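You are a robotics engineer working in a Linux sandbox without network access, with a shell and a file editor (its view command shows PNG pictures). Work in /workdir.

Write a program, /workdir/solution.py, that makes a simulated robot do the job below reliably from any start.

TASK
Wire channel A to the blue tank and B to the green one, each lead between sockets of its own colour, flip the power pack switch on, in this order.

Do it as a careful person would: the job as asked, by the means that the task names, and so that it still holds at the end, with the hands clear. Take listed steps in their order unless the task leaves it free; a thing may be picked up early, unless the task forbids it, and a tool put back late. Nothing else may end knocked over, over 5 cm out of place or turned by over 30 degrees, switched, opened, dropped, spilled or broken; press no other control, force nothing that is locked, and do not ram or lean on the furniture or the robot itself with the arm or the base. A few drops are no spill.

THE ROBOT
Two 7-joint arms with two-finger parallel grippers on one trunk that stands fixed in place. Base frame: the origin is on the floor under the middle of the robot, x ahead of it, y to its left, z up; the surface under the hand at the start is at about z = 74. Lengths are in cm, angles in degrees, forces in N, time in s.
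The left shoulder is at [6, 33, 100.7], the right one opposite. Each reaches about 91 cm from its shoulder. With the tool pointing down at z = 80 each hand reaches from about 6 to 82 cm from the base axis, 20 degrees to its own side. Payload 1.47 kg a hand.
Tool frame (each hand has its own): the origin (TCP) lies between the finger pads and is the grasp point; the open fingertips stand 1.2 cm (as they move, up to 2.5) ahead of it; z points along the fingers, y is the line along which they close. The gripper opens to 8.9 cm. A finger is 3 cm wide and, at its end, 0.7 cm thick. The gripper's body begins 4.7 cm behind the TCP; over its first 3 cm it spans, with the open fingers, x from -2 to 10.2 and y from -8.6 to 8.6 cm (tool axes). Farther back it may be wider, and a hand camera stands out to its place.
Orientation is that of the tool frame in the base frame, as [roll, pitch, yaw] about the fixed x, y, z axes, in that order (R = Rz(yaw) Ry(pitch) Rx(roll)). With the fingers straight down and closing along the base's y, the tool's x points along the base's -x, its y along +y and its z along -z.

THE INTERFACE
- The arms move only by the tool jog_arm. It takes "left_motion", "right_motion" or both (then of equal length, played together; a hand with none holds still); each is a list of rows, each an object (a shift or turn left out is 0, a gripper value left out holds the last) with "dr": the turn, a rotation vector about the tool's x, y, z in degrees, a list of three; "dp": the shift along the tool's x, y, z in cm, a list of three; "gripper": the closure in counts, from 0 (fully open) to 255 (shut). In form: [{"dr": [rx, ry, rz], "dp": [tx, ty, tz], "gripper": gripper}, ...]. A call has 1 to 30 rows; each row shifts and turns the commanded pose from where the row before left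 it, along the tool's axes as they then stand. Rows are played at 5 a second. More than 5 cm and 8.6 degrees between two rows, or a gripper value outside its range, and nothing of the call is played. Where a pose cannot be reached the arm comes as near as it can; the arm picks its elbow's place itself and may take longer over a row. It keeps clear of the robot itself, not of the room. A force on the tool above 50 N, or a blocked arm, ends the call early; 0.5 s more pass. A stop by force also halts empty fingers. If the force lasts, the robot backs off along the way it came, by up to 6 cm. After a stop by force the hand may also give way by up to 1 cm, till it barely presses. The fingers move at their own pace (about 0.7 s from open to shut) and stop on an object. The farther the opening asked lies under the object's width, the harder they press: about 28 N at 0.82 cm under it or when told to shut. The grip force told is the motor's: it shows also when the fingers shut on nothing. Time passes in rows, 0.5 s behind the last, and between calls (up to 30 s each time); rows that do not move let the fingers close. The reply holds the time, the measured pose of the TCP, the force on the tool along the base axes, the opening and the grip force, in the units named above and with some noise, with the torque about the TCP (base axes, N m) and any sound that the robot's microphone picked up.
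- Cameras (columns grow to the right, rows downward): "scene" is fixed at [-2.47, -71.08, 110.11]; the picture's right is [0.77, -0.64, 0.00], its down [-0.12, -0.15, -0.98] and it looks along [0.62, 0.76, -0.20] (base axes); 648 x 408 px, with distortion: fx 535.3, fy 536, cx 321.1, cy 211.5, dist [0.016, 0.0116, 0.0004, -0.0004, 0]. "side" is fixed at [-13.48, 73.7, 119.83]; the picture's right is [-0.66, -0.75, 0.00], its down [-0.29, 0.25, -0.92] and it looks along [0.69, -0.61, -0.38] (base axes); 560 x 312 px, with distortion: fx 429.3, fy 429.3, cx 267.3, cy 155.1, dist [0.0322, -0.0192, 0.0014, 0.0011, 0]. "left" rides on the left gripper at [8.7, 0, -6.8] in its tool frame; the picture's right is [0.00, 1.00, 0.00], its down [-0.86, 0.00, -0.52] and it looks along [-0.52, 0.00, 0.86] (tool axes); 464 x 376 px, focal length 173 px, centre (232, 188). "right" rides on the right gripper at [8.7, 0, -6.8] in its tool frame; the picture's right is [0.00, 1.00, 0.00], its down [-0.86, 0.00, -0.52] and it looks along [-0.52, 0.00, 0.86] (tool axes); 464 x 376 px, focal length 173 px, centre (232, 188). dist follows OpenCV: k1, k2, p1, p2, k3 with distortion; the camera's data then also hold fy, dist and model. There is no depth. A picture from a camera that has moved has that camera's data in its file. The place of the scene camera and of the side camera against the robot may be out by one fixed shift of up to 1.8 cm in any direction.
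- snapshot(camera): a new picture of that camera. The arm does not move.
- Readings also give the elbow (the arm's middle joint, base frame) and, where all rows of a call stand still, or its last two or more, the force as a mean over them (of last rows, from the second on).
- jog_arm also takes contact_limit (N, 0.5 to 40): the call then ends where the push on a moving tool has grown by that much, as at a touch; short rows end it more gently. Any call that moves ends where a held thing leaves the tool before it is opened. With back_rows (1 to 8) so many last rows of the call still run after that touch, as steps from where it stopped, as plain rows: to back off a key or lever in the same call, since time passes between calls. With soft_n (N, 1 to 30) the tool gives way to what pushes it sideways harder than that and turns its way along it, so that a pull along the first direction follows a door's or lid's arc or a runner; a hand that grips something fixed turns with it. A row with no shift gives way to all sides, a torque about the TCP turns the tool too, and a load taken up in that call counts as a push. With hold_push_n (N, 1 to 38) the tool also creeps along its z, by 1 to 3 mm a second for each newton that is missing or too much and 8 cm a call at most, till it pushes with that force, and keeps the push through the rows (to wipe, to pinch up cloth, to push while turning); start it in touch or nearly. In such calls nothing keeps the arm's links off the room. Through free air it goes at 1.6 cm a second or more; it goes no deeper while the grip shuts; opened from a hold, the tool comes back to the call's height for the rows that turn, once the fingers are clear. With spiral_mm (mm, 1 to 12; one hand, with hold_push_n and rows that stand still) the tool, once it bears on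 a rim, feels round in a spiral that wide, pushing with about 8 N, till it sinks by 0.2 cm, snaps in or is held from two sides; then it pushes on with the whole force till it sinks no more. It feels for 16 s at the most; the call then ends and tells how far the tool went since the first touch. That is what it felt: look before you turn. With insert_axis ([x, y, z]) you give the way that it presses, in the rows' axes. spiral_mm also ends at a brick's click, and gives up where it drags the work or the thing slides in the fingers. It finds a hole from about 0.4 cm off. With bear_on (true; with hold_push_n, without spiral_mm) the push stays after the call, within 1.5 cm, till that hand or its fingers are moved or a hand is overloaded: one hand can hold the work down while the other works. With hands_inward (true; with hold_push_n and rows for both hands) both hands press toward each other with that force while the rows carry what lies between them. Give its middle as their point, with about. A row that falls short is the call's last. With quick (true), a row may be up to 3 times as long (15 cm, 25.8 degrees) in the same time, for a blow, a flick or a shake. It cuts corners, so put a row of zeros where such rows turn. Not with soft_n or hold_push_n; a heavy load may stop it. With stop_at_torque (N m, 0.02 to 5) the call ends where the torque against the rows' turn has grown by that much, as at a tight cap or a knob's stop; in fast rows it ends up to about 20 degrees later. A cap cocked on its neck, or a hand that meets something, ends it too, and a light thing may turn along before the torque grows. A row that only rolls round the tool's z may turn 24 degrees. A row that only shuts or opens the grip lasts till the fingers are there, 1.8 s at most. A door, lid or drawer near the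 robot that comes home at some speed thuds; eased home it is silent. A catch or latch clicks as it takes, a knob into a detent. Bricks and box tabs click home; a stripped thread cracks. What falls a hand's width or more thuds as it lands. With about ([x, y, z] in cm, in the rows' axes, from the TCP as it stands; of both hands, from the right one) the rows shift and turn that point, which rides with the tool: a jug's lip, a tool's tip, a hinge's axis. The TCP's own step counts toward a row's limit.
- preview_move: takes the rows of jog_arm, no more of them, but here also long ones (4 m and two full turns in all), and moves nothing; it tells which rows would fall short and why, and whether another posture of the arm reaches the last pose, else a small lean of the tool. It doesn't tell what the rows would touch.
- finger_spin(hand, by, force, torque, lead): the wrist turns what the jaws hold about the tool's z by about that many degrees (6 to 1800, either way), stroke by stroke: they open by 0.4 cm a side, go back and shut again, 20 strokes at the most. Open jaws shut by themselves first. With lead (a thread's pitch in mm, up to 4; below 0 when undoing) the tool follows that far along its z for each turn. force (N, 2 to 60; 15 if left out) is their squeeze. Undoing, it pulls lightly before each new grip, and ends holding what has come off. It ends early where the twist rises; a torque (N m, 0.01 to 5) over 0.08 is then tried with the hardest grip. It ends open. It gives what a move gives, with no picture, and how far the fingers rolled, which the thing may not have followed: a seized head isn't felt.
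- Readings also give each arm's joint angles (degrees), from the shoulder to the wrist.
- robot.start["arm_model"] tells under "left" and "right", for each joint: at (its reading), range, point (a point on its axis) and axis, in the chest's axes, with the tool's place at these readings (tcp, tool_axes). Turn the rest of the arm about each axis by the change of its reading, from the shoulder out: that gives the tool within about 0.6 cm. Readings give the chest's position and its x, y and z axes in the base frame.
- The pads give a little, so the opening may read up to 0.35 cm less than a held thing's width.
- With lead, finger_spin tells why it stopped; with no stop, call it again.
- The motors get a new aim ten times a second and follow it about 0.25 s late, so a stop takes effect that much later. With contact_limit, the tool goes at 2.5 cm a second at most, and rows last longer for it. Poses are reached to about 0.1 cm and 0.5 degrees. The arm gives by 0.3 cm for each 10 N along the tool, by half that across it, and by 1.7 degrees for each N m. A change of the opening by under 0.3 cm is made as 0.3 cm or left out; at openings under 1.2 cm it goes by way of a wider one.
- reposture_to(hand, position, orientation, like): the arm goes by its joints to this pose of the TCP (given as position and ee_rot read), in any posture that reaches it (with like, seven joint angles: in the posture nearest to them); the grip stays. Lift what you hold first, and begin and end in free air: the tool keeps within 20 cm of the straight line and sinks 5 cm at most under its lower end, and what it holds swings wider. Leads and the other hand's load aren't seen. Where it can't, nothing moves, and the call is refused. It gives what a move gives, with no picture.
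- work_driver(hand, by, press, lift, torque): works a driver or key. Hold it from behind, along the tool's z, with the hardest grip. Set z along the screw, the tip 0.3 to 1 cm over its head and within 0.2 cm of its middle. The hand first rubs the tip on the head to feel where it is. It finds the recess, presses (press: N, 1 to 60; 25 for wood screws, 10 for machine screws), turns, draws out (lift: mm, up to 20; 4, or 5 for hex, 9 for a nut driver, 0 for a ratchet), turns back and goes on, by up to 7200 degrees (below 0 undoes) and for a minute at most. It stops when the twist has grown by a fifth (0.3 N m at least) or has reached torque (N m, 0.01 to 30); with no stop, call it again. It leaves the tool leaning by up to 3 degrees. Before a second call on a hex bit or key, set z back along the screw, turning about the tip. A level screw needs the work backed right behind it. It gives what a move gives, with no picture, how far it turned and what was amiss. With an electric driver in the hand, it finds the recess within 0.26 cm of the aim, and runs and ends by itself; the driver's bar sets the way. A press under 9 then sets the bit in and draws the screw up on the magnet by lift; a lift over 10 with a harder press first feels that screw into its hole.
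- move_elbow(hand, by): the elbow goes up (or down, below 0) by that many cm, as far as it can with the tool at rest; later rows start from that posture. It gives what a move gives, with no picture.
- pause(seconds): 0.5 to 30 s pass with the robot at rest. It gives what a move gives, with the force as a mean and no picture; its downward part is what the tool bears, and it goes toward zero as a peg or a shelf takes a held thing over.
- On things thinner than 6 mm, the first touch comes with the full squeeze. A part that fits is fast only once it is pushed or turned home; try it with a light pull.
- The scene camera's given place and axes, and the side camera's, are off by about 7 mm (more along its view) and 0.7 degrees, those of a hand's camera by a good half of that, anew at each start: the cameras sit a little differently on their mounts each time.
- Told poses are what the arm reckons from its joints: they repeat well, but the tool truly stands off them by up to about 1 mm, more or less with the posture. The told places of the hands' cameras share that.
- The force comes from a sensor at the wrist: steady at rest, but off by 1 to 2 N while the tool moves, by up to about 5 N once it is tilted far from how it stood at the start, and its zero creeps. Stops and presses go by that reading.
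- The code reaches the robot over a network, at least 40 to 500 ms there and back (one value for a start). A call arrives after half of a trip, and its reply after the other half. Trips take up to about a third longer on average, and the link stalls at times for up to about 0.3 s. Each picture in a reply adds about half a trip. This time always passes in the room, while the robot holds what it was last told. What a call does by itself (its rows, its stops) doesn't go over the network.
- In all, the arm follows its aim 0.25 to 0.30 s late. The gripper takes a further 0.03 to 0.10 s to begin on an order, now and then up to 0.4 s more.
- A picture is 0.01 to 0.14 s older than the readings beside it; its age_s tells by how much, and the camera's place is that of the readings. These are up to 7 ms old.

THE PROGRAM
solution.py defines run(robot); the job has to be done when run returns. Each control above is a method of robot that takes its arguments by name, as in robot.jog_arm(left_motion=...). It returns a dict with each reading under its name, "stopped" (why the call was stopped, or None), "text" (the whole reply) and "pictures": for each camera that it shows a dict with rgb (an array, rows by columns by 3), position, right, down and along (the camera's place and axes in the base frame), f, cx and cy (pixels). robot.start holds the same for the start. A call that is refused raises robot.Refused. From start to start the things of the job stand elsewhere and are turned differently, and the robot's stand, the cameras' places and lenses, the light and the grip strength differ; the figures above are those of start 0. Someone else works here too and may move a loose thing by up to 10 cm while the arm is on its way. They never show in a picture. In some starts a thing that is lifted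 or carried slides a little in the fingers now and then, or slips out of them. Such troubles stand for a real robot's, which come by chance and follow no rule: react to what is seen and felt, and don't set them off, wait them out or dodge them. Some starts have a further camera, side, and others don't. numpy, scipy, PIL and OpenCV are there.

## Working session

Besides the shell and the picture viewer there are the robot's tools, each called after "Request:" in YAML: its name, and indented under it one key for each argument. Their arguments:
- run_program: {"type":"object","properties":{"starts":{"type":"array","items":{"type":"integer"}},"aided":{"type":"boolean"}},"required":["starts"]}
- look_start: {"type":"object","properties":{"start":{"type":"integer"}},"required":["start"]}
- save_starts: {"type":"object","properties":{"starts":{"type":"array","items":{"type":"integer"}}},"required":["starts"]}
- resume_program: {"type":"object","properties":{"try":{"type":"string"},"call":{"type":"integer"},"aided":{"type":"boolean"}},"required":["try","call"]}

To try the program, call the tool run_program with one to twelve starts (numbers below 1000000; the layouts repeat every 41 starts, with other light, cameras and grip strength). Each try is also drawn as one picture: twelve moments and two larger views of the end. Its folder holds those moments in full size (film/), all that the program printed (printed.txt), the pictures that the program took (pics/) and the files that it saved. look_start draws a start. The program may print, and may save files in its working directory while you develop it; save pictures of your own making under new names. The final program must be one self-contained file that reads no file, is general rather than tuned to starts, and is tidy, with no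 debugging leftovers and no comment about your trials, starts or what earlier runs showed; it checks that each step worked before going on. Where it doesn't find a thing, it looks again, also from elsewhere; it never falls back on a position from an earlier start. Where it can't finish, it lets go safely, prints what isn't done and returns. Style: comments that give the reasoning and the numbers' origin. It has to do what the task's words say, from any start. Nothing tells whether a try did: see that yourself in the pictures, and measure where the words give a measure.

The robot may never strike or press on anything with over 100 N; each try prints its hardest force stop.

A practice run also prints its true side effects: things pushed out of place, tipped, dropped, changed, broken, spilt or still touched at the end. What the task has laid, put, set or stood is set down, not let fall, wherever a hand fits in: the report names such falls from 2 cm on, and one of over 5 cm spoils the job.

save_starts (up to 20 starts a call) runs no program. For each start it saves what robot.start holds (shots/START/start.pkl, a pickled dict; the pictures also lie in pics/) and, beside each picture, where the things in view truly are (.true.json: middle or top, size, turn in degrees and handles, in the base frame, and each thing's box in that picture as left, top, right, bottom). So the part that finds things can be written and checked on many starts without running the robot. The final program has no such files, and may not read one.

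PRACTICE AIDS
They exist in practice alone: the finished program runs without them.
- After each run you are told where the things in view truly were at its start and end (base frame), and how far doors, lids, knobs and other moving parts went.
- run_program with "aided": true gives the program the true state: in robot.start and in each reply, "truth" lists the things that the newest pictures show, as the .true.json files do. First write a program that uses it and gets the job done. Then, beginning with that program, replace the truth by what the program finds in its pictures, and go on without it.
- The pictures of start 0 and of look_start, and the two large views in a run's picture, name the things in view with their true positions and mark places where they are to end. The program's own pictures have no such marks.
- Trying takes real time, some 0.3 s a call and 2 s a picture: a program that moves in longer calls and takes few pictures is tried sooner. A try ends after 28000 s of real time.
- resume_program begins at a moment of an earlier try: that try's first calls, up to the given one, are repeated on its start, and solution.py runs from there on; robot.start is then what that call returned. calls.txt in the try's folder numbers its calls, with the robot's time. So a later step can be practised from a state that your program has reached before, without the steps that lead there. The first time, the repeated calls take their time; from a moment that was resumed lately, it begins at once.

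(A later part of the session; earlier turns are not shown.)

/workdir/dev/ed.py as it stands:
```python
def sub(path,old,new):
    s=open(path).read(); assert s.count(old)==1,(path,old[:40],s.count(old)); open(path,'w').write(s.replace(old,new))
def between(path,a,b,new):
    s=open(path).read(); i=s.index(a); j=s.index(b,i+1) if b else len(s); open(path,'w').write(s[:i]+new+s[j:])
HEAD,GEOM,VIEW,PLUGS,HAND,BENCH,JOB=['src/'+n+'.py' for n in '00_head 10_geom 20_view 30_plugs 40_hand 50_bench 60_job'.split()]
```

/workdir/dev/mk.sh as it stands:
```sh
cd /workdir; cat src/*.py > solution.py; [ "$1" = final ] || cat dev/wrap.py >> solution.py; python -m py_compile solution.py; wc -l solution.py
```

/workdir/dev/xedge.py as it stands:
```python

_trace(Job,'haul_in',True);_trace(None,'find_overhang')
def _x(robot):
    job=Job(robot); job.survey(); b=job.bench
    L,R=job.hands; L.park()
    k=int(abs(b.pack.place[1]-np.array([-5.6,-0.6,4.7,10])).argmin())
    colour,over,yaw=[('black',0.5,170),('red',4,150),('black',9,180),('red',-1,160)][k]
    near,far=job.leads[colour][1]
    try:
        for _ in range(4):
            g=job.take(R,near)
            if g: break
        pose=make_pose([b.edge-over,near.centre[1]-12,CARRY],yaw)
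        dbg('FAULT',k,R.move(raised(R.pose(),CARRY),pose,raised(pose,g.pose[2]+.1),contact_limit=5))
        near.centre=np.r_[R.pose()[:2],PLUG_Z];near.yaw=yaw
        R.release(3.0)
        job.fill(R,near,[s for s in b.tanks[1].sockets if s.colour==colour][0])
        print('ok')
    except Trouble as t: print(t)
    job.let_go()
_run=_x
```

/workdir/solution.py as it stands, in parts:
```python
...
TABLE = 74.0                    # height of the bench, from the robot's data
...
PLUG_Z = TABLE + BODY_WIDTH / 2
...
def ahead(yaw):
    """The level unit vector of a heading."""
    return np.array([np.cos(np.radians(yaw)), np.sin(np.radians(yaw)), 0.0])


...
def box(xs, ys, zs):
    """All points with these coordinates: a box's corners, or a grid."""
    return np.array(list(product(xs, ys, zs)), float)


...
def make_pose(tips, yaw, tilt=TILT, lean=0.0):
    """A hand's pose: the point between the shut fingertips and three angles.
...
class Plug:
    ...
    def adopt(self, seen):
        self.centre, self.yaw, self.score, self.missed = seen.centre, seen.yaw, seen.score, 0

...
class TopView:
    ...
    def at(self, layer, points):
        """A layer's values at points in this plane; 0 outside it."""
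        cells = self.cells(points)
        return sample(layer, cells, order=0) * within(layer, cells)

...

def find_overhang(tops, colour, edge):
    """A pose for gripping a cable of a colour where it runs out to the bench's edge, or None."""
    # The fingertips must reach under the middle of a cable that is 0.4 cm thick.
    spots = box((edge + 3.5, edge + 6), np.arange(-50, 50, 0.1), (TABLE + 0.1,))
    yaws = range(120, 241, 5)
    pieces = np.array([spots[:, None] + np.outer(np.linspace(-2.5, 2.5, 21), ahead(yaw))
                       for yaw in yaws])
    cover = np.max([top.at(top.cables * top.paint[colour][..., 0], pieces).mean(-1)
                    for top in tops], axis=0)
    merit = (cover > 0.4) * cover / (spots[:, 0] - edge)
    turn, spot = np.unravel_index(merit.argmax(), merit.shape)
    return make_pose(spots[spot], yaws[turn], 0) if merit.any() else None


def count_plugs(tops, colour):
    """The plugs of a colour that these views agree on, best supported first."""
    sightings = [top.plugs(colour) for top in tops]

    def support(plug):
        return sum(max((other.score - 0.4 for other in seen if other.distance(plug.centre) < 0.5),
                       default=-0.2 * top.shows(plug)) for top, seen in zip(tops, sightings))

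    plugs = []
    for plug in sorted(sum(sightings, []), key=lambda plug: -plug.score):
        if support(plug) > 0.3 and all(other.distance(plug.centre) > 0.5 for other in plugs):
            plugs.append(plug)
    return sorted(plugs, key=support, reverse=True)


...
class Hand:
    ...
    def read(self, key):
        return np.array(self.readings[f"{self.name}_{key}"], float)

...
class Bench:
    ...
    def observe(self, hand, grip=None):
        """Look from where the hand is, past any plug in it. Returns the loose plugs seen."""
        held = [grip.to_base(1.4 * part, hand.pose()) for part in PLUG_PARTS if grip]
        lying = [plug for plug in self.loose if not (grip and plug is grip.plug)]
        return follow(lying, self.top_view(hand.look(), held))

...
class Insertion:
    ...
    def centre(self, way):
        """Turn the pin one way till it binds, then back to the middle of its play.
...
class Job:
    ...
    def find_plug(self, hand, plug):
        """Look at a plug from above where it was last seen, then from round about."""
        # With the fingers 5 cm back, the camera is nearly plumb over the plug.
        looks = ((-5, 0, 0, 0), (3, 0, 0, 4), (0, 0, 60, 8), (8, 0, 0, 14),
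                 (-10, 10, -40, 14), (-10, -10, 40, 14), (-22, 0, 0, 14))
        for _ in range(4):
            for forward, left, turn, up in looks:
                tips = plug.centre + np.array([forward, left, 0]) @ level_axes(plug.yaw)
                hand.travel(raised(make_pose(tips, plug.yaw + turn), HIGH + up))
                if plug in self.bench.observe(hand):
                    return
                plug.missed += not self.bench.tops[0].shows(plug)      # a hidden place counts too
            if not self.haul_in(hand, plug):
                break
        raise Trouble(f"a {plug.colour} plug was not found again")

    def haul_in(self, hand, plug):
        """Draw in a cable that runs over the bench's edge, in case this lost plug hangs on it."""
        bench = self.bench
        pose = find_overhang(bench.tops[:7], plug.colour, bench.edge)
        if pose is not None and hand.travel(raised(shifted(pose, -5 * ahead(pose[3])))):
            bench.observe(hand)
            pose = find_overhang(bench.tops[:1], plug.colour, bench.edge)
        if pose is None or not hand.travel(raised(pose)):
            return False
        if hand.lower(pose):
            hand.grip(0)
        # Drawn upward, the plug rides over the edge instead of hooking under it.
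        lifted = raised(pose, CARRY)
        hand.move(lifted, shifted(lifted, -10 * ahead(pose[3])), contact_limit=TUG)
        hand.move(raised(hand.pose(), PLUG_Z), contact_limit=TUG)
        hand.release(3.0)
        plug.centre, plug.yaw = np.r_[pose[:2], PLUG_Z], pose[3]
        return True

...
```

```bash
cd /workdir && cat src/40_hand.py src/55_insert.py; cat dev/wrap.py dev/ed.py dev/s.sh dev/sum.py
```

```text
# ---------------------------------------------------------------- the hands

class Hand:
    """One arm with its gripper and camera. Both hands share the newest readings."""

    def __init__(self, robot, readings, name):
        self.robot, self.readings, self.name = robot, readings, name
        self.side = 1 if name == "left" else -1
        self.camera = Camera(robot.start["pictures"][name])

    def read(self, key):
        return np.array(self.readings[f"{self.name}_{key}"], float)

    def frame(self):
        axes = Rotation.from_euler("xyz", self.read("ee_rot"), degrees=True).as_matrix()
        return self.read("position"), axes

    def within_wrist(self, yaw):
        """The heading as the wrist can reach it: its dead spot is behind, on the outside."""
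        return wrap(yaw, -25 * self.side)

    def pose(self):
        tcp, axes = self.frame()
        yaw, lean, tilt = Rotation.from_matrix(axes * [1, -1, -1]).as_euler("ZXY", degrees=True)
        return make_pose(tcp + TIP * axes[:, 2], self.within_wrist(yaw), -tilt, lean)

    def rows(self, poses):
        poses = [np.r_[pose[:3], self.within_wrist(pose[3]), pose[4:]] for pose in poses]
        # With the TCP's own swing, 4 cm and 6.8 degrees keep a row within its limits.
        frames = [tool_frame(pose) for pose in sweep([self.pose()] + poses, 4, 6.8)]
        return [{"dp": ((end - start) @ axes).tolist(),
                 "dr": Rotation.from_matrix(axes.T @ turned).as_rotvec(degrees=True).tolist()}
                for (start, axes), (end, turned) in zip(frames, frames[1:])]

    def note(self, reply):
        self.readings.update(reply, heard=reply.get("heard") or "")

    def play(self, rows, **options):
        """Play rows, 30 to a call. Tells whether they ran to their end."""
        for first in range(0, len(rows), 30):
            motion = {f"{self.name}_motion": rows[first:first + 30]}
            self.note(self.robot.jog_arm(**motion, **options))
            if self.readings["stopped"]:
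                return False
        return True

    def is_at(self, pose):
        miss = self.pose() - pose
        return np.linalg.norm(miss[:3]) < 0.8 and np.abs(wrap(miss[3:])).max() < 4

    def move(self, *poses, **options):
        """Go through poses. Tells whether the hand arrived."""
        return self.play(self.rows(poses), **options) and self.is_at(poses[-1])

    def pull(self):
        """The level direction of the force on the hand; shorter than 1 where it is faint."""
        force = self.read("contact_force") * [1, 1, 0]
        return force / (np.linalg.norm(force) + 0.5)

    def rise(self):
        """Go up, giving way to the pull of any cable that hangs on the fingers."""
        for limit in (TUG, TUG, 2 * TUG, 3 * TUG):
            if self.pose()[2] > HIGH - 1 or self.move(raised(self.pose()), contact_limit=limit):
                return
            self.nudge(4 * self.pull(), contact_limit=TUG)

    def lower(self, pose):
        """Go down to a grip, gently for the last 2.5 cm. Tells whether the hand got near enough."""
        if self.move(shifted(pose, 2.5 * UP), contact_limit=8):
            self.nudge(pose[:3] - self.pose()[:3], 0.4, contact_limit=5)
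        return self.pose()[2] < pose[2] + 0.6       # a fingertip may rest on a cable

    def travel(self, pose):
        """Go, above everything on the bench, to a high pose. Tells whether the hand arrived."""
        self.rise()
        if not self.move(pose):
            tcp, axes = tool_frame(pose)
            angles = Rotation.from_matrix(axes).as_euler("xyz", degrees=True)
            with suppress(self.robot.Refused):      # another posture of the arm may reach it
                self.note(self.robot.reposture_to(hand=self.name, position=tcp.tolist(),
                                                  orientation=angles.tolist()))
        return self.is_at(pose)

    def park(self):
        """Go where the hand is out of the other's way and out of its pictures."""
        self.travel(make_pose([36, 42 * self.side, 100], -90 * self.side))

    def nudge(self, shift, step=1.0, **options):
        """Shift the commanded pose along the base axes: finer than move, and right under load."""
        count = int(np.linalg.norm(shift) / step) + 1
        return self.play([{"dp": (shift @ self.frame()[1] / count).tolist()}] * count, **options)

    def holds(self):
        return self.read("opening") > 0.25 and self.read("grip_force") > 5

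    def grip(self, opening):
        self.play([{"gripper": round(255 * (1 - opening / WIDE))}])

    def release(self, opening):
        """Open the jaws and draw them off a plug the way they point."""
        self.grip(opening)
        self.nudge(-1.5 * self.frame()[1][:, 2], 2.0)

    def look(self):
        rgb = self.robot.snapshot(camera=self.name)["pictures"][self.name]["rgb"]
        return View(self.camera, rgb, *self.frame(), float(self.read("opening")))


# ---------------------------------------------------------------- pushing a plug home

class Insertion:
    """A held plug on its way into a socket, by feel.

    pin is its tip from the socket's mouth, load the force on it and twist the torque
    about it (N cm). Their axes: inward, to the left across the jaws, and up between them.
    """
    BIND = 20.0     # more twist than friction gives: the pin bears on both sides of the hole

    def __init__(self, hand, grip, socket):
        self.hand, self.grip, self.socket = hand, grip, socket
        self.home = False
        self.zero = self.frame = self.pin = self.load = self.twist = None

    def sense(self, tare=False):
        tcp, axes = self.hand.frame()
        wrench = np.array([self.hand.read("contact_force"), 100 * self.hand.read("moment")])
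        if tare:
            self.zero = wrench
        force, torque = wrench - self.zero
        arm = axes @ self.grip.to_tool(PIN_TIP)
        self.frame = Rotation.from_euler("ZX", self.hand.pose()[3:5], degrees=True).as_matrix()
        self.pin, self.load, self.twist = np.array(
            [tcp + arm - self.socket.mouth(), force, torque - np.cross(arm, force)]) @ self.frame

    def step(self, inward, turn=(0, 0), bear=0.0):
        """Go inward and turn about the pin (nose down, nose left), giving way sideways.

        The pin keeps bearing down with half the push, and bear N more: that holds a light
        tank on its feet, which would slide at about 13 N.
        """
        axes, count = self.hand.frame()[1], int(abs(inward) / 3) + 1
        shift = np.r_[inward, GIVE[1:] * (self.load[1:] + [0, self.load[0] / 2 - bear])]
        row = {"dp": (self.frame @ shift @ axes / count).tolist(),
               "dr": (self.frame[:, 1:] @ turn @ axes / count).tolist()}
        self.hand.play([row] * count, about=self.grip.to_tool(PIN_TIP - [0.45, 0, 0]).tolist())
        self.sense()
        self.home |= self.pin[0] > 1 and "snap" in self.hand.readings["heard"]

    def find_hole(self):
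        """Try the place that was seen, then places round it. Tells whether the pin is in."""
        hand, lean = self.hand, self.hand.pose()[4]
        # The jaws fix the plug sideways, so a miss most likely means that it has tipped in them.
        for left, dip in ((0, 0), (0, 4.5), (0, -4.5), (0, 9), (0, -9),
                          (0.2, 0), (-0.2, 0), (0, 12)):
            before = self.grip.facing(self.socket, [-CLOSE, left, 0], lean)
            before[5] -= dip
            if not (hand.move(before, contact_limit=TUG) and hand.holds()):
                break
            if not hand.nudge(before[:3] + 0.45 * ahead(before[3]) - hand.pose()[:3],
                              contact_limit=TUG):
                break
            self.sense(tare=True)
            if self.enter():
                return True
            self.draw_out()
        return False

    def enter(self):
        """Go half way in by small steps. Tells whether the pin is in the hole."""
        height = self.pin[2]
        # The hole is free for 0.3 cm; from there on its springs rub with 4 to 8 N.
        for _ in range(13):
            depth, push = self.pin[0], -self.load[0]
            if depth > 0.8 or (depth > 0.6 and push > 10) or (depth < 0.28 and push > 6.5):
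                break
            if push < 10:
                self.step(0.22)
            else:       # wedged in the mouth: a plug that made the hand give way down points up
                self.step(0, (np.sign(height - self.pin[2]), 0))
        return self.pin[0] > 0.6

    def centre(self, way):
        """Turn the pin one way till it binds, then back to the middle of its play.

        The play is about 2 degrees each way, and a pin at its end jams under the push.
        Beyond it the pads twist by a degree for each 25 N cm.
        """
        for _ in range(10):
            self.step(0, way)
            against = -self.twist[1:] @ way
            if against > self.BIND:
                break
        self.step(0, -np.multiply(way, min(1.7 + against / 25, 4) if against > self.BIND else 8))

    def push(self):
        """Push the pin on from half way, harder each time, till the plug snaps in."""
        for force, bear in ((22, 0), (26, 2), (30, 4)):
            if bear:
                self.centre((0, 1))     # a tank that slid has also turned
            self.centre((1, 0))
            if self.hand.pose()[5] < -4:    # the plug has tipped so far that a finger would hit
                return
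            # In one go the plug has no time to creep in the jaws.
            rest = max(PIN_LENGTH - self.pin[0], 0.5)
            self.step(rest + GIVE[0] * (force + self.load[0]), bear=bear)
            self.step(0.9 * GIVE[0] * self.load[0])
            if self.home:
                return

    def draw_out(self):
        """Come back to before the socket. Tells whether the pin came free."""
        self.step(GIVE[0] * self.load[0] - CLOSE - self.pin[0])
        return self.load[0] < 4

    def run(self):
        """Tells whether the plug is home. If not, it is in the hand and out of the socket."""
        if not self.find_hole():
            return False
        for _ in range(3):
            self.push()
            if self.home or self.draw_out():
                return self.home
            self.step(GIVE[0] * self.load[0])
        raise Trouble(f"a plug sticks half way in at {self.socket.name}")



# ---- dev wrapper
import pickle as _pk, time as _tm, traceback as _tb, builtins as _bi
np.set_printoptions(precision=2,suppress=True,linewidth=220)
def dbg(*a):
    with open('dbg.txt','a') as f: _bi.print(*a,file=f)
class _Spy:
    def __init__(s,r): s._r=r; s.start=r.start; s.Refused=r.Refused; s.log=[]; s.last=dict(r.start); s.n=0; s.t0=_tm.time()
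    def __getattr__(s,name):
        def f(**k):
            L=getattr(s._r,name)(**k); s.n+=1
            who='/'.join(x.name for x in _tb.extract_stack()[-6:-1] if x.name not in('play','look','run','_run','<listcomp>','<module>','main','g'))
            if name=='snapshot':
                c=k['camera'];d={a:v for a,v in s.last.items() if a not in('pictures','text','arm_model')}
                d.update({a:v for a,v in L.items() if a!='pictures'});d['pic']=L['pictures'][c];d['cam']=c;d['tag']=who.split('/')[-1]
                s.log.append(d);dbg('#%d'%s.n,'SNAP',len(s.log)-1,c,who)
            elif name!='preview_move':
                s.last.update(L);h=k.get('hand') or ('left' if 'left_motion' in k else 'right')
                if not (who.split('/')[-1] in('nudge','step') and not L['stopped']): dbg('#%d'%s.n,'t%.0f/%.0f'%(L['time_s'],_tm.time()-s.t0),name[:3],h[0],who,L[h+'_position'],L[h+'_ee_rot'],'F',L[h+'_contact_force'],'op',L[h+'_opening'],np.round(L[h+'_joint angles']).astype(int),L['stopped'] or '',L.get('heard',''))
            return L
        return f
_run=run
def run(robot):
    global SPY
    SPY=_Spy(robot)
    try: _run(SPY)
    except Exception: dbg(_tb.format_exc()); raise
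    finally: _pk.dump(SPY.log,open('log.pkl','wb'))
def _sh(x):
    if isinstance(x,Plug): return f'<{x.colour} {x.centre[:2].round(2)} {x.yaw:.0f}>'
    if isinstance(x,Socket): return f'<{x.name} {x.colour} {x.case.place}>'
    if isinstance(x,Case): return f'<{x.name} {x.place}>'
    if isinstance(x,Grip): return f'<grip {x.pose} {x.opening} {x.square} {x.centre}>'
    if isinstance(x,(list,tuple)): return '['+' '.join(filter(None,map(_sh,x)))+']'
    if isinstance(x,(float,np.floating)): return '%.2f'%x
    if x is None or isinstance(x,(bool,np.bool_,str,int,np.ndarray)): return str(x)
    return ''
def _trace(owner,name,pre=False):
    f=globals()[name] if owner is None else getattr(owner,name)
    def g(*a,**k):
        if pre: dbg('>>',name,_sh(a))
        r=f(*a,**k);dbg('==',name,'' if pre else _sh(a),'->',_sh(r));return r
    if owner is None: globals()[name]=g
    else: setattr(owner,name,g)
if 'Job' in globals():
    for _n in('take','set_down','drag_out','find_case_again','fill','make_way'):_trace(Job,_n,True)
    for _o,_n in((None,'is_seated'),(Bench,'observe'),(Bench,'plan_grip'),(Bench,'plan_drag'),(Bench,'free_spot'),(Bench,'plan_approach'),(Bench,'plan_route'),(Bench,'find_cases'),(None,'align'),(None,'slide_in_hand'),(Bench,'plan_order'),(None,'pair_up'),(None,'find_edge')):_trace(_o,_n)
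    _trace(Insertion,'run',True);_trace(Insertion,'draw_out')
    _nudge=Hand.nudge
    def nudge(s,shift,*a,**k):
        r=_nudge(s,shift,*a,**k);dbg('  .%d'%SPY.n,s.pose(),'F',s.read('contact_force'),s.readings['heard']);return r
    Hand.nudge=nudge
    _step=Insertion.step
    def step(s,inward,turn=(0,0),bear=0.):
        _step(s,inward,turn,bear);dbg('  .%d'%SPY.n,_tb.sys._getframe(1).f_code.co_name,'pin',s.pin,'F',s.load.round(1),'M',s.twist.round(0),s.hand.pose()[3:].round(1),'g',s.hand.read('grip_force'),'in %.2f'%inward,np.round(turn,1),s.hand.readings['heard'])
    Insertion.step=step
    _look=Hand.look
    def look(s):
        v=_look(s)
        if s.holds():
            for t in SPY.log[-1].get('truth') or []:
                if 'plug' in t['name'] and np.linalg.norm(t['centre']-s.pose()[:3])<3: dbg('   true in hand',(t['centre']-.35*ahead(s.pose()[3])-v.tcp)@v.axes,t['tilt'])
        return v
    Hand.look=look
def sub(path,old,new):
    s=open(path).read(); assert s.count(old)==1,(path,old[:40],s.count(old)); open(path,'w').write(s.replace(old,new))
def between(path,a,b,new):
    s=open(path).read(); i=s.index(a); j=s.index(b,i+1) if b else len(s); open(path,'w').write(s[:i]+new+s[j:])
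HEAD,GEOM,VIEW,PLUGS,HAND,BENCH,JOB=['src/'+n+'.py' for n in '00_head 10_geom 20_view 30_plugs 40_hand 50_bench 60_job'.split()]
python dev/sum.py "$@" | sed -E 's/\[p[^]]* ok\]/OK/g; s/<#[0-9]+ drag_out.nudge.nudge stopped in row [0-9] [^>]*>//g; s/stopped in row/stop/g' | grep -vE '^ #[0-9]+  [A-Z]+ [A-Z]+: T s[-0-9.]+ OK( $|.*click)' | grep -v "Done: switching" | cut -c1-520
import sys,re,glob
for run in sorted(sum((glob.glob('/workdir/runs/'+a+'*') if '_' not in a else ['/workdir/runs/'+a] for a in sys.argv[1:]),[])):
    out=[];pl=0;last=''
    for l in open(run+'/dbg.txt'):
        n=re.match(r'#(\d+) t(\S+)',l)
        if n:last=n.group(1);tt=n.group(2)
        if l.startswith('>> make_way'): out.append('\n #%s '%last)
        elif l.startswith('>> fill'): out.append(re.search(r'> <(\w+ \w+)',l).group(1).upper()+':')
        elif l.startswith('== take'):
            m=re.search(r'grip \[(.*?)\] (\S+) (\w+)',l)
            out.append('take-' if not m else 'T' if m.group(3)=='True' else 't(l%.0f,t%.0f,z%.1f)'%tuple(float(m.group(1).split()[i]) for i in(4,5,2)))
        elif re.match('>> (set_down|drag_out|find_case_again|untangle|switch_on)',l): out.append(l.split()[1]+'#'+last)
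        elif l.startswith('== align') and 'False' in l: out.append('align-')
        elif l.startswith('== is_seated') and 'False' in l: out.append('seated-')
        elif l.startswith('== slide'): out.append('s'+l.split()[-1])
        elif ' pin ' in l:
            v=[list(map(float,x.split())) for x in re.findall(r'\[(.*?)\]',l)[:5]];w=l.split()[1]
            if w=='enter':
                pl=v[1][0];rock=0
                if v[0][0]<.28 and v[1][0]<-6.5: out.append('miss')
                if v[4][0]: out.append('wedge')
            if w=='centre': rock+=1;tl=v[3][2]
            if w=='draw_out' and v[1][0]>4: out.append('STUCK')
            if w=='push' and float(l.split(' in ')[1].split()[0])>.3: out.append('[p%.0f r%d t%.1f d%.2f F%.0f,%.0f,%.0f M%.0f,%.0f%s]'%(-pl,rock,tl,v[0][0],-v[1][0],v[1][1],v[1][2],v[2][1],v[2][2],' ok' if 'snap' in l else ''));rock=0
        elif l.startswith('== hooks') and 'True' in l: out.append('hooked')
        elif n:
            rest=l.rsplit(']',1)[1].strip() if l.count(']')==4 else l.split(']',4)[4].strip()
            if rest: out.append('<#%s %s %s>'%(last,'/'.join(x for x in l.split()[4].split('/')[-3:] if x not in('move','plug_in')),rest[:22]))
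            if l.split()[2]=='rep': out.append('REPOSTURE#'+last)
        elif 'Error' in l or 'click' in l: out.append(l.strip()[-60:])
    print(run.split('/')[-1],'t',tt,' '.join(out));print('  ',open(run+'/printed.txt').read().strip().split('\n')[-1])
```

```bash
cd /workdir && cat src/10_geom.py; cat dev/seg.py dev/pics.py dev/lib.py
```

```text
# ---------------------------------------------------------------- geometry

def ahead(yaw):
    """The level unit vector of a heading."""
    return np.array([np.cos(np.radians(yaw)), np.sin(np.radians(yaw)), 0.0])


def level_axes(yaw):
    """Rows: along the heading, to its left, up."""
    return np.array([ahead(yaw), ahead(yaw + 90), UP])


def wrap(angle, middle=0.0):
    """The same angle, within half a turn of middle."""
    return (angle - middle + 180) % 360 - 180 + middle


def box(xs, ys, zs):
    """All points with these coordinates: a box's corners, or a grid."""
    return np.array(list(product(xs, ys, zs)), float)


def hull_distance(corners, points):
    """Signed distance of 2D points from the convex hull of corners; below 0 inside."""
    hull = corners[cv2.convexHull(corners.astype(np.float32), returnPoints=False)[:, 0]]
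    sides = np.roll(hull, -1, axis=0) - hull
    normals = np.c_[sides[:, 1], -sides[:, 0]] / np.linalg.norm(sides, axis=1)[:, None]
    return (points @ normals.T - (hull * normals).sum(1)).max(-1)


def make_pose(tips, yaw, tilt=TILT, lean=0.0):
    """A hand's pose: the point between the shut fingertips and three angles.

    yaw is the heading of the camera's side, tilt swings the fingers toward that
    heading, and lean rolls the hand about it.
    """
    return np.r_[tips, yaw, lean, tilt]


def shifted(pose, shift):
    return pose + np.r_[shift, 0, 0, 0]


def raised(pose, height=HIGH):
    return shifted(pose, (height - pose[2]) * UP)


def sweep(poses, shift, turn):
    """Poses along straight lines through the given ones, at most a shift and a turn apart."""
    path = [poses[0]]
    for start, end in zip(poses, poses[1:]):
        change = end - start
        count = int(max(np.linalg.norm(change[:3]) / shift, np.linalg.norm(change[3:]) / turn)) + 1
        path += list(np.linspace(start, end, count + 1)[1:])
    return path


def tool_frame(pose):
    """The TCP and the tool's axes (columns) of a pose."""
    axes = Rotation.from_euler("ZXY", pose[3:] * [1, 1, -1], degrees=True).as_matrix()
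    axes = axes * [1, -1, -1]
    return pose[:3] - TIP * axes[:, 2], axes


def gripper_parts(opening):
    """Corner points of the gripper's convex parts, in the tool frame.

    Each finger rides on a parallelogram of 5.5 cm links, so its knuckle stands far
    out even when the jaws are nearly shut.
    """
    def joint(y, z):
        return box((-1.5, 1.5), (y - 0.8, y + 0.8), (z - 0.8, z + 0.8))

    pad = opening / 2
    swing = np.arcsin((pad - 0.9) / 5.5)
    tip = 5.5 * np.cos(swing) - 3.0
    inner, outer = joint(pad + 1.1, tip - 4.6), joint(pad + 2.6, tip - 6.1)
    knuckle = joint(3.5 + 5 * np.sin(swing + 0.33), 5 * np.cos(swing + 0.33) - 9.1)
    half = [box((-1.5, 1.5), (pad, pad + 0.8), (tip - 4.2, tip)),
            box((-0.9, 0.9), (pad, pad + 1.5), (tip - 4.2, tip - 1.3)),
            np.r_[inner, outer, joint(2.0, -7.6)],
            np.r_[outer, knuckle, joint(3.5, -9.1)]]
    body = np.r_[box((-2.2, 2.2), (-4.2, 4.2), (-4.5,)), box((-3.8, 3.8), (-5.3, 5.3), (-9.0,))]
    return half + [part * [1, -1, 1] for part in half] + [body]


@cache
def hand_points(opening):
    """Points all over the gripper, its camera and the box on its back, in the tool frame."""
    parts = gripper_parts(opening) + [box((7.2, 11.4), (-2.1, 2.1), (-9.9, -5.7)),
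                                      box((-7, 4), (-3, 3), (-18, -10))]
    mixes = np.linspace(0, 0.5, 4)[:, None, None, None]
    points = [(mixes * part + (1 - mixes) * part[:, None]).reshape(-1, 3) for part in parts]
    return np.unique((np.concatenate(points) * 4).round(), axis=0) / 4


# ---------------------------------------------------------------- the things

# A plug's convex parts in its own axes: body, boot with the cable's stiff end, pin.
PLUG_PARTS = [box((-1.5, 1.5), (-0.6, 0.6), (-0.6, 0.6)),
              np.r_[box((-1.5,), (-0.36, 0.36), (-0.2, 0.2)),
                    box((-3.2,), (-0.15, 0.15), (-0.2, 0))],
              box((1.5, 3.2), (-0.2, 0.2), (-0.2, 0.2))]


@dataclass(eq=False)
class Case:
    """The pack or a tank. Its own axes: into its front, to the left, up."""
    name: str
    size: tuple                 # depth, width, height
    place: np.ndarray = None    # x and y of the middle of its front, heading into it
    sockets: list = field(default_factory=list)

    def to_base(self, points, place=None):
        """Points given in the case's axes (heights from the floor), in the base frame."""
        x, y, yaw = self.place if place is None else place
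        return np.asarray(points) @ level_axes(yaw) + [x, y, 0]

    def to_own(self, points):
        return (points - [*self.place[:2], 0]) @ level_axes(self.place[2]).T

    def corners(self, place=None, bottom=TABLE, margin=0.0):
        depth, width, height = self.size
        half = width / 2 + margin
        return self.to_base(
            box((-margin, depth + margin), (-half, half), (bottom, TABLE + height)), place)

    def distance(self, points, cable=0.0):
        """Distance from the case, what stands on its top, its plugs and so much of their cables."""
        depth, width, height = self.size
        top = TABLE + height
        knob = ROCKER_BACK if self.name == "pack" else depth / 2    # rocker or handle
        solids = [((0, -width / 2, TABLE), (depth, width / 2, top)),
                  ((knob - 1.6, -2.6, top), (knob + 1.6, 2.6, top + 1.2))]
        solids += [((-BODY_LENGTH - BOOT_LENGTH - cable, s.left - 0.6, SOCKET_Z - 0.6),
                    (0, s.left + 0.6, SOCKET_Z + 0.6)) for s in self.sockets if s.plug]
        own = self.to_own(points)
        beyond = np.array([np.maximum(low - own, own - high) for low, high in solids])
        inside = np.minimum(beyond.max(-1), 0)
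        return (np.linalg.norm(np.maximum(beyond, 0), axis=-1) + inside).min(0)


@dataclass(eq=False)
class Socket:
    case: Case
    name: str
    colour: str
    left: float                 # from the middle of the front
    plug: object = None         # the plug that is home in it
    sighted: bool = False       # just placed exactly by a look

    def mouth(self, place=None):
        return self.case.to_base([0, self.left, SOCKET_Z], place)

    def seated(self):
        """A plug as it stands when it is home in this socket."""
        centre = self.case.to_base([-BODY_LENGTH / 2, self.left, SOCKET_Z])
        return Plug(self.colour, centre, self.case.place[2])


@dataclass(eq=False)
class Plug:
    colour: str
    centre: np.ndarray          # of the body
    yaw: float                  # where the pin points
    score: float = 0.0          # how well it matched the picture, up to about 1
    missed: int = 0             # looks at its place since it was last seen there
    partner: object = None      # the plug at the lead's other end
    caught: bool = False        # its lead has held it back

    def adopt(self, seen):
        self.centre, self.yaw, self.score, self.missed = seen.centre, seen.yaw, seen.score, 0

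    def to_base(self, points):
        return self.centre + np.asarray(points) @ level_axes(self.yaw)

    def distance(self, points):
        """Distance from the plug, taken as a round bar; below 0 inside."""
        own = (points - self.centre) @ level_axes(self.yaw).T
        return np.linalg.norm(own - np.clip(own, [-1.5, 0, 0], [2, 0, 0]), axis=-1) - BODY_WIDTH / 2


@dataclass
class Grip:
    """How a plug sits in a hand."""
    plug: Plug
    pose: np.ndarray            # of the hand when it took the plug
    opening: float              # of the jaws before they shut
    square: bool                # a level plug in the usual grip: fit to be plugged in
    centre: np.ndarray = None   # of the plug, in the tool frame
    axes: np.ndarray = None     # of the plug (rows), in the tool frame
    tugs: list = field(default_factory=list)    # where it was held back, and the way of the pull

    def to_tool(self, points):
        return self.centre + np.asarray(points) @ self.axes

    def to_base(self, points, pose):
        tcp, axes = tool_frame(pose)
        return tcp + self.to_tool(points) @ axes.T

    def facing(self, socket, offset, lean):
        """The hand's pose that puts the pin's tip at an offset (in, left, up) from a socket."""
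        yaw = socket.case.place[2]
        pose = make_pose(socket.mouth() + offset @ level_axes(yaw), yaw, lean=lean)
        return shifted(pose, pose[:3] - self.to_base(PIN_TIP, pose))


def lie(first, second):
    """Points along the lead between two plugs.

    It keeps the bend in its middle, so it lies as a V on the side that the boots point to.
    """
    a, b = (plug.to_base([-STRAIGHT, 0, 0]) for plug in (first, second))
    across = np.cross(b - a, UP)
    span = np.linalg.norm(across)
    depth = np.copysign(np.sqrt(max(HALF_LEAD ** 2 - span ** 2 / 4, 0)),
                        across @ (a - first.centre + b - second.centre))
    corners = [first.centre, a, (a + b) / 2 + depth * across / span, b, second.centre]
    return np.linspace(corners[:-1], corners[1:], 16, axis=1).reshape(-1, 3)


def leeway(plug, spots, joints):
    """How far a plug at these spots stays from the leads that are plugged in before it.

    A cable hinders most where it hangs from a socket, so farther out it counts as less near.
    """
    seated, gaps = {}, np.full(len(spots), np.inf)
    for other, socket in joints:
        if other is plug:
            break
        seated[other] = socket.seated()
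        ends = [end for end in (seated[other], seated.get(other.partner, other.partner))
                if end.centre[2] > PLUG_Z + 1]
        points = lie(*ends) if ends[1:] else ends[0].to_base(box(range(-9, 1), (0,), (0,)))
        out = cdist(points, [end.centre for end in ends]).min(1)
        apart = cdist(np.array(spots)[:, :2], points[:, :2]) + np.maximum(out - 10, 0) / 5
        gaps = np.minimum(gaps, apart.min(1))
    return gaps


def in_the_way(plug, joints):
    """Whether the first joint's lead would come to lie too near this plug."""
    # The fingers need 2.5 cm round a plug, and a lead's lie is known to 2 cm.
    return leeway(plug, [plug.centre], joints[:1])[0] < 4.5


import sys,re
run,a,b=sys.argv[1],int(sys.argv[2]),int(sys.argv[3]);n=0;w=int(sys.argv[4]) if len(sys.argv)>4 else 170
for l in open('/workdir/runs/%s/dbg.txt'%run):
    m=re.match(r'(?:#|  \.)(\d+)',l)
    if m:n=int(m.group(1))
    if a<=n<=b: print(re.sub(r' +',' ',re.sub(r'\(\w+ hand\): the force on the tool changed.*','force',l.rstrip()))[:w])
import sys,pickle,cv2,re
sys.path.insert(0,'/workdir/dev')
from sheet import sheet
ims=[];lab=[];sc=float(sys.argv[1])
def idx(r,a,b): return [(int(m.group(2)),m.group(1)) for m in re.finditer(r'#(\d+) SNAP (\d+)',open('runs/'+r+'/dbg.txt').read()) if a<=int(m.group(1))<=b]
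for spec in sys.argv[3:]:
    r,a,b=spec.split(':');L=pickle.load(open('runs/'+r+'/log.pkl','rb'))
    for i,n in idx(r,int(a),int(b)): ims.append(cv2.resize(L[i]['pic']['rgb'][:335],None,fx=sc,fy=sc,interpolation=cv2.INTER_CUBIC if sc>1 else cv2.INTER_AREA));lab.append('s%s i%d #%s'%(r[9:],i,n))
sheet(ims,int(sys.argv[2]),'view/a.png',lab)
import glob,pickle,json,time,sys,os
exec(''.join(open(f).read() for f in sorted(glob.glob('/workdir/src/*.py'))))
sys.path.insert(0,'/workdir/dev')
from sheet import sheet
np.set_printoptions(precision=2,suppress=True,linewidth=200)
def mkview(d,cams):
    h=d['cam'];return View(cams[h],d['pic']['rgb'],np.array(d[h+'_position']),Rotation.from_euler('xyz',d[h+'_ee_rot'],degrees=True).as_matrix(),d[h+'_opening'])
def load(run):
    L=pickle.load(open(run+'/log.pkl','rb'));cams={}
    for d in L:
        if d['cam'] in('left','right') and d['cam'] not in cams:
            c=cams[d['cam']]=Camera(d['pic']);c.search_mount(d['pic']['rgb']);calibrate(c,[mkview(d,cams)])
    return L,cams,[mkview(d,cams) if d['cam'] in cams else None for d in L]
def mkcases():
    C=[Case('blue',(12.2,21.4,9.4)),Case('pack',(18,21,9.2)),Case('green',(12.2,21.4,9.4))]
    for c in C[::2]: c.sockets=[Socket(c,c.name,'black',6),Socket(c,c.name,'red',-6)]
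    c=C[1];c.sockets=[Socket(c,n,k,l) for n,k,l in(('A','black',7.1),('A','red',2.9),('B','black',-2.9),('B','red',-7.1))]
    return C
def trueplace(name,tr):
    T={t['name']:t for t in tr}
    if name=='pack':
        t=T['power pack switch'];yaw=np.degrees(np.arctan2(-t['axis'][0],t['axis'][1]));return np.r_[(t['centre']-2.3*ahead(yaw))[:2],yaw]
    t=T.get(name+' blotting tank')
    return np.r_[(t['centre']-6.1*ahead(t['yaw']+90))[:2],t['yaw']+90] if t else None
def trueplugs(tr):
    ends=[np.array(q) for t in tr if 'corners' in t for q in t['corners']];out=[]
    for t in tr:
        if 'plug' in t['name'] and ends:
            c=np.array(t['centre']);e=min(ends,key=lambda q:abs(np.linalg.norm(q-c)-2.65));u=(c-e)/np.linalg.norm(c-e)
            ok=abs(np.linalg.norm(c-e)-2.65)<0.2
            out.append(Plug(t['name'].split()[0],c-0.35*u*ok,np.degrees(np.arctan2(u[1],u[0])) if ok else np.nan))
    return out
```

```bash
cd /workdir && ls runs | tail -20; grep -nE "FAULT|haul|overhang|observe|>> take" runs/045_*68*/dbg.txt | cut -c1-260
```

```text
042_start65
043_start106
043_start24
043_start65
044_start106
044_start108
044_start110
044_start147
044_start188
044_start41
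044_start50
044_start60
044_start63
044_start68
044_start92
044_start95
045_start60
045_start68
045_start92
045_start95
16:>> take [<red [48.73 -3.19] 62>]
19:#14 SNAP 6 right find_plug/observe
20:== observe [] -> [<black [42.54 -0.24] 112> <black [37.89 -1.96] 111> <red [48.72 -3.14] 62> <red [53.37 -6.46] 70> <red [38.94 13.48] -54>]
24:#17 SNAP 7 right confirm/observe
25:== observe [] -> [<black [42.52 -0.13] 114> <black [37.9  -1.91] 112> <red [48.77 -3.15] 62> <red [53.38 -6.57] 70>]
34:FAULT 3 True
38:>> take [<red [ 33.01 -15.11] 160>]
42:#29 SNAP 8 right find_plug/observe
43:== observe [] -> [<black [42.04 -0.1 ] 114> <black [37.51 -2.  ] 113> <red [52.63 -7.31] 66>]
45:#31 SNAP 9 right find_plug/observe
46:== observe [] -> [<black [42.15 -0.03] 115> <black [37.56 -1.89] 114> <red [42.84 16.77] -53> <red [38.8 13.8] -53>]
49:#34 SNAP 10 right find_plug/observe
50:== observe [] -> []
53:#37 SNAP 11 right find_plug/observe
54:== observe [] -> [<black [42.1   0.02] 115> <black [50.84 26.01] -98> <black [55.86 25.9 ] -97> <black [37.54 -1.87] 114> <red [42.84 16.7 ] -53> <red [38.8  13.75] -54>]
56:#39 SNAP 12 right find_plug/observe
57:== observe [] -> [<black [42.25 -0.06] 114> <red [52.82 -7.43] 66>]
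59:#41 SNAP 13 right find_plug/observe
60:== observe [] -> [<black [42.21 -0.1 ] 114> <black [50.9  25.71] -96> <black [55.87 25.42] -95> <black [37.64 -1.96] 113> <red [52.78 -7.27] 66> <red [42.77 16.66] -54> <red [38.74 13.72] -55>]
62:#43 SNAP 14 right find_plug/observe
63:== observe [] -> [<black [42.21 -0.13] 115> <black [37.69 -2.  ] 114> <red [52.73 -7.35] 67>]
64:>> haul_in [<red [ 33.01 -15.11] 160>]
65:== find_overhang [[] red 32.00] -> [ 35.5  18.   74.1 125.    0.    0. ]
66:#44 t100/115 jog r haul_in/travel/move [38.42, 13.8, 90.09] [-179.8, -0.1, 124.9] F [0.5, -0.3, 0.6] op 3.0 [ 74  24 -22  98  10  60 -76]  
67:#45 SNAP 15 right haul_in/observe
68:== observe [] -> [<black [51.02 26.11] -95> <black [56.03 25.75] -95> <red [52.88 -7.49] 69> <red [42.9  16.65] -54> <red [38.83 13.75] -54>]
69:== find_overhang [[] red 32.00] -> [ 35.5  18.4  74.1 125.    0.    0. ]
70:#46 t102/118 jog r haul_in/travel/move [35.45, 18.38, 89.97] [180.0, 0.2, 124.8] F [0.4, 0.2, -0.1] op 3.0 [ 76  28 -20  92  10  62 -71]  
71:#47 t107/120 jog r haul_in/lower/move [35.51, 18.45, 79.12] [180.0, 0.1, 125.3] F [0.0, 0.1, 0.3] op 3.0 [ 75  37 -18  97  14  48 -74]  
73:#49 t110/123 jog r find_plug/haul_in/grip [35.42, 18.45, 76.54] [-179.9, -0.4, 125.3] F [0.0, 0.2, 0.3] op 0.37 [ 75  40 -18  97  17  45 -76]  
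74:#50 t117/136 jog r find_plug/haul_in/move [41.15, 10.21, 81.89] [179.9, 0.0, 124.8] F [-0.3, 0.3, 0.0] op 0.37 [ 71  29 -22 106  14  48 -83]  
75:#51 t119/140 jog r find_plug/haul_in/move [41.17, 10.18, 77.09] [179.9, 0.1, 124.8] F [-0.1, 0.4, 0.1] op 0.37 [ 69  34 -19 107  16  42 -85]  
76:#52 t121/142 jog r haul_in/release/grip [41.17, 10.18, 77.1] [179.9, 0.1, 124.9] F [0.0, 0.4, 0.1] op 2.96 [ 69  34 -19 107  16  42 -85]  
78:== haul_in  -> True
81:#56 SNAP 16 right find_plug/observe
82:== observe [] -> [<black [50.93 26.12] -95> <black [55.9  25.77] -94> <red [44.37  5.94] -48> <red [52.8  -7.29] 68> <red [44.05 16.44] -60>]
86:#59 SNAP 17 right confirm/observe
87:== observe [] -> [<black [42.37 -0.15] 114> <black [37.82 -1.98] 113> <red [44.35  5.9 ] -47>]
```

```bash
cd /workdir && python - <<'E'
exec(open('dev/ed.py').read())
between(PLUGS,'def find_overhang','def count_plugs','''def find_overhang(tops, plug, edge):
    """A pose for gripping a lost plug's cable where it runs out to the bench's edge, or None."""
    # The fingertips must reach under the middle of a cable that is 0.4 cm thick.
    spots = box((edge + 3.5, edge + 6), plug.centre[1] + np.arange(-20, 20, 0.1), (TABLE + 0.1,))
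    yaws = range(120, 241, 5)
    pieces = np.array([spots[:, None] + np.outer(np.linspace(-2.5, 2.5, 21), ahead(yaw))
                       for yaw in yaws])
    cover = np.max([top.at(top.cables * top.paint[plug.colour][..., 0], pieces).mean(-1)
                    for top in tops], axis=0)
    # The farther from where the plug lay, the more likely a cable is the other lead's.
    aside = np.abs(spots[:, 1] - plug.centre[1])
    merit = (cover > 0.4) * cover / (spots[:, 0] - edge) / (aside + 15)
    turn, spot = np.unravel_index(merit.argmax(), merit.shape)
    return make_pose(spots[spot], yaws[turn], 0) if merit.any() else None


''')
sub(JOB,'find_overhang(bench.tops[:7], plug.colour, bench.edge)','find_overhang(bench.tops[:7], plug, bench.edge)')
sub(JOB,'''            bench.observe(hand)
            pose = find_overhang(bench.tops[:1], plug.colour, bench.edge)''','''            bench.observe(hand)
            pose = find_overhang(bench.tops[:1], plug, bench.edge)''')
sub(JOB,'plug.centre, plug.yaw = np.r_[pose[:2], PLUG_Z], pose[3]\n','plug.adopt(Plug(plug.colour, np.r_[pose[:2], PLUG_Z], pose[3]))\n')
E
sh dev/mk.sh; cat dev/xedge.py >> solution.py
```

```text
1662 solution.py
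```

Request:
run_program:
  starts: [60,68]
  aided: true

```text
start 60: the program ran to its end; ended at 350 s after 140 calls; force stops 0; side effects: none; picture: runs/046_start60/film.png
truly, at the start (base frame, cm): red lead middle [36.6, 17.5, 74.2]; red plug middle [34.9, 1.7, 74.6], turned 94.0 degrees; red plug middle [39.9, 2.0, 74.6], turned 96.0 degrees; black lead middle [58.4, 16.5, 74.2]; black plug middle [48.7, 4.0, 74.6], turned 65.0 degrees; black plug middle [53.0, 1.6, 74.6], turned 59.0 degrees; black lead middle [38.9, -26.7, 74.3]; black plug middle [37.0, -10.7, 74.6], turned 93.0 degrees; black plug middle [41.6, -11.3, 74.6], turned -64.0 degrees; red lead middle [45.3, -22.9, 74.3]; red plug middle [48.0, -7.3, 74.6], turned 28.0 degrees; red plug middle [52.9, -8.9, 74.6], turned 88.0 degrees; power pack switch middle [69.9, -0.4, 83.4], turned to -12.0 degrees (shut -12.0, open 12.0)
truly, at the end (base frame, cm): red lead middle [36.6, 17.5, 74.2]; red plug middle [34.9, 1.7, 74.6], turned 94.0 degrees; red plug middle [39.9, 2.0, 74.6], turned 96.0 degrees; black lead middle [58.4, 16.5, 74.2]; black plug middle [48.7, 4.0, 74.6], turned 65.0 degrees; black plug middle [53.0, 1.6, 74.6], turned 59.0 degrees; black lead middle [44.4, -29.9, 74.4]; black plug middle [37.8, -15.9, 74.6], turned 90.0 degrees; black plug middle [40.5, -14.7, 74.6], turned 61.0 degrees; red lead middle [51.1, -31.4, 75.0]; red plug middle [56.0, -29.8, 78.8], turned 67.0 degrees; red plug middle [53.7, -14.1, 74.6], turned 106.0 degrees; power pack switch middle [69.9, -0.4, 83.4], turned to -12.0 degrees (shut -12.0, open 12.0); green blotting tank middle [64.7, -26.3, 79.3], turned -108.0 degrees; blue blotting tank middle [65.1,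 25.4, 79.3], turned -79.0 degrees
truly, parts that move: power pack switch turns from -12 (shut) to 12 (open) degrees: -12 at the start, -12 to -12 on the way, -12 at the end
ok

start 68: the program ran to its end; ended at 181 s after 92 calls; force stops 0; side effects: none; picture: runs/046_start68/film.png
truly, at the start (base frame, cm): red lead middle [31.9, 27.6, 73.4]; red plug middle [38.9, 13.5, 74.6], turned -118.0 degrees; red plug middle [43.0, 16.4, 74.6], turned 145.0 degrees; black lead middle [54.5, 41.3, 74.2]; black plug middle [50.9, 25.8, 74.6], turned 90.0 degrees; black plug middle [55.9, 25.5, 74.6], turned 84.0 degrees; black lead middle [45.9, -15.0, 74.3]; black plug middle [37.4, -1.5, 74.6], turned -177.0 degrees; black plug middle [42.0, 0.4, 74.6], turned 146.0 degrees; red lead middle [43.9, -18.1, 74.4]; red plug middle [48.9, -2.7, 74.6], turned -118.0 degrees; red plug middle [53.5, -6.0, 74.6], turned -114.0 degrees; power pack switch middle [63.3, 10.1, 83.4], turned to -12.0 degrees (shut -12.0, open 12.0)
truly, at the end (base frame, cm): red lead middle [31.9, 27.6, 73.4]; red plug middle [38.9, 13.5, 74.6], turned -118.0 degrees; red plug middle [43.0, 16.4, 74.6], turned 145.0 degrees; black lead middle [54.5, 41.3, 74.2]; black plug middle [50.9, 25.8, 74.6], turned 90.0 degrees; black plug middle [55.9, 25.5, 74.6], turned 84.0 degrees; black lead middle [46.1, -14.9, 74.3]; black plug middle [37.4, -1.5, 74.6], turned 58.0 degrees; black plug middle [42.0, 0.4, 74.6], turned 109.0 degrees; red lead middle [50.9, -24.8, 75.1]; red plug middle [59.1, -19.3, 78.8], turned -68.0 degrees; red plug middle [52.4, -7.5, 74.6], turned -95.0 degrees; power pack switch middle [63.3, 10.1, 83.4], turned to -12.0 degrees (shut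 -12.0, open 12.0); blue blotting tank middle [69.2, 36.9, 79.3], turned -82.0 degrees
truly, parts that move: power pack switch turns from -12 (shut) to 12 (open) degrees: -12 at the start, -12 to -12 on the way, -12 at the end
ok
```

```bash
cd /workdir && sh dev/mk.sh
```

```text
1662 solution.py
```

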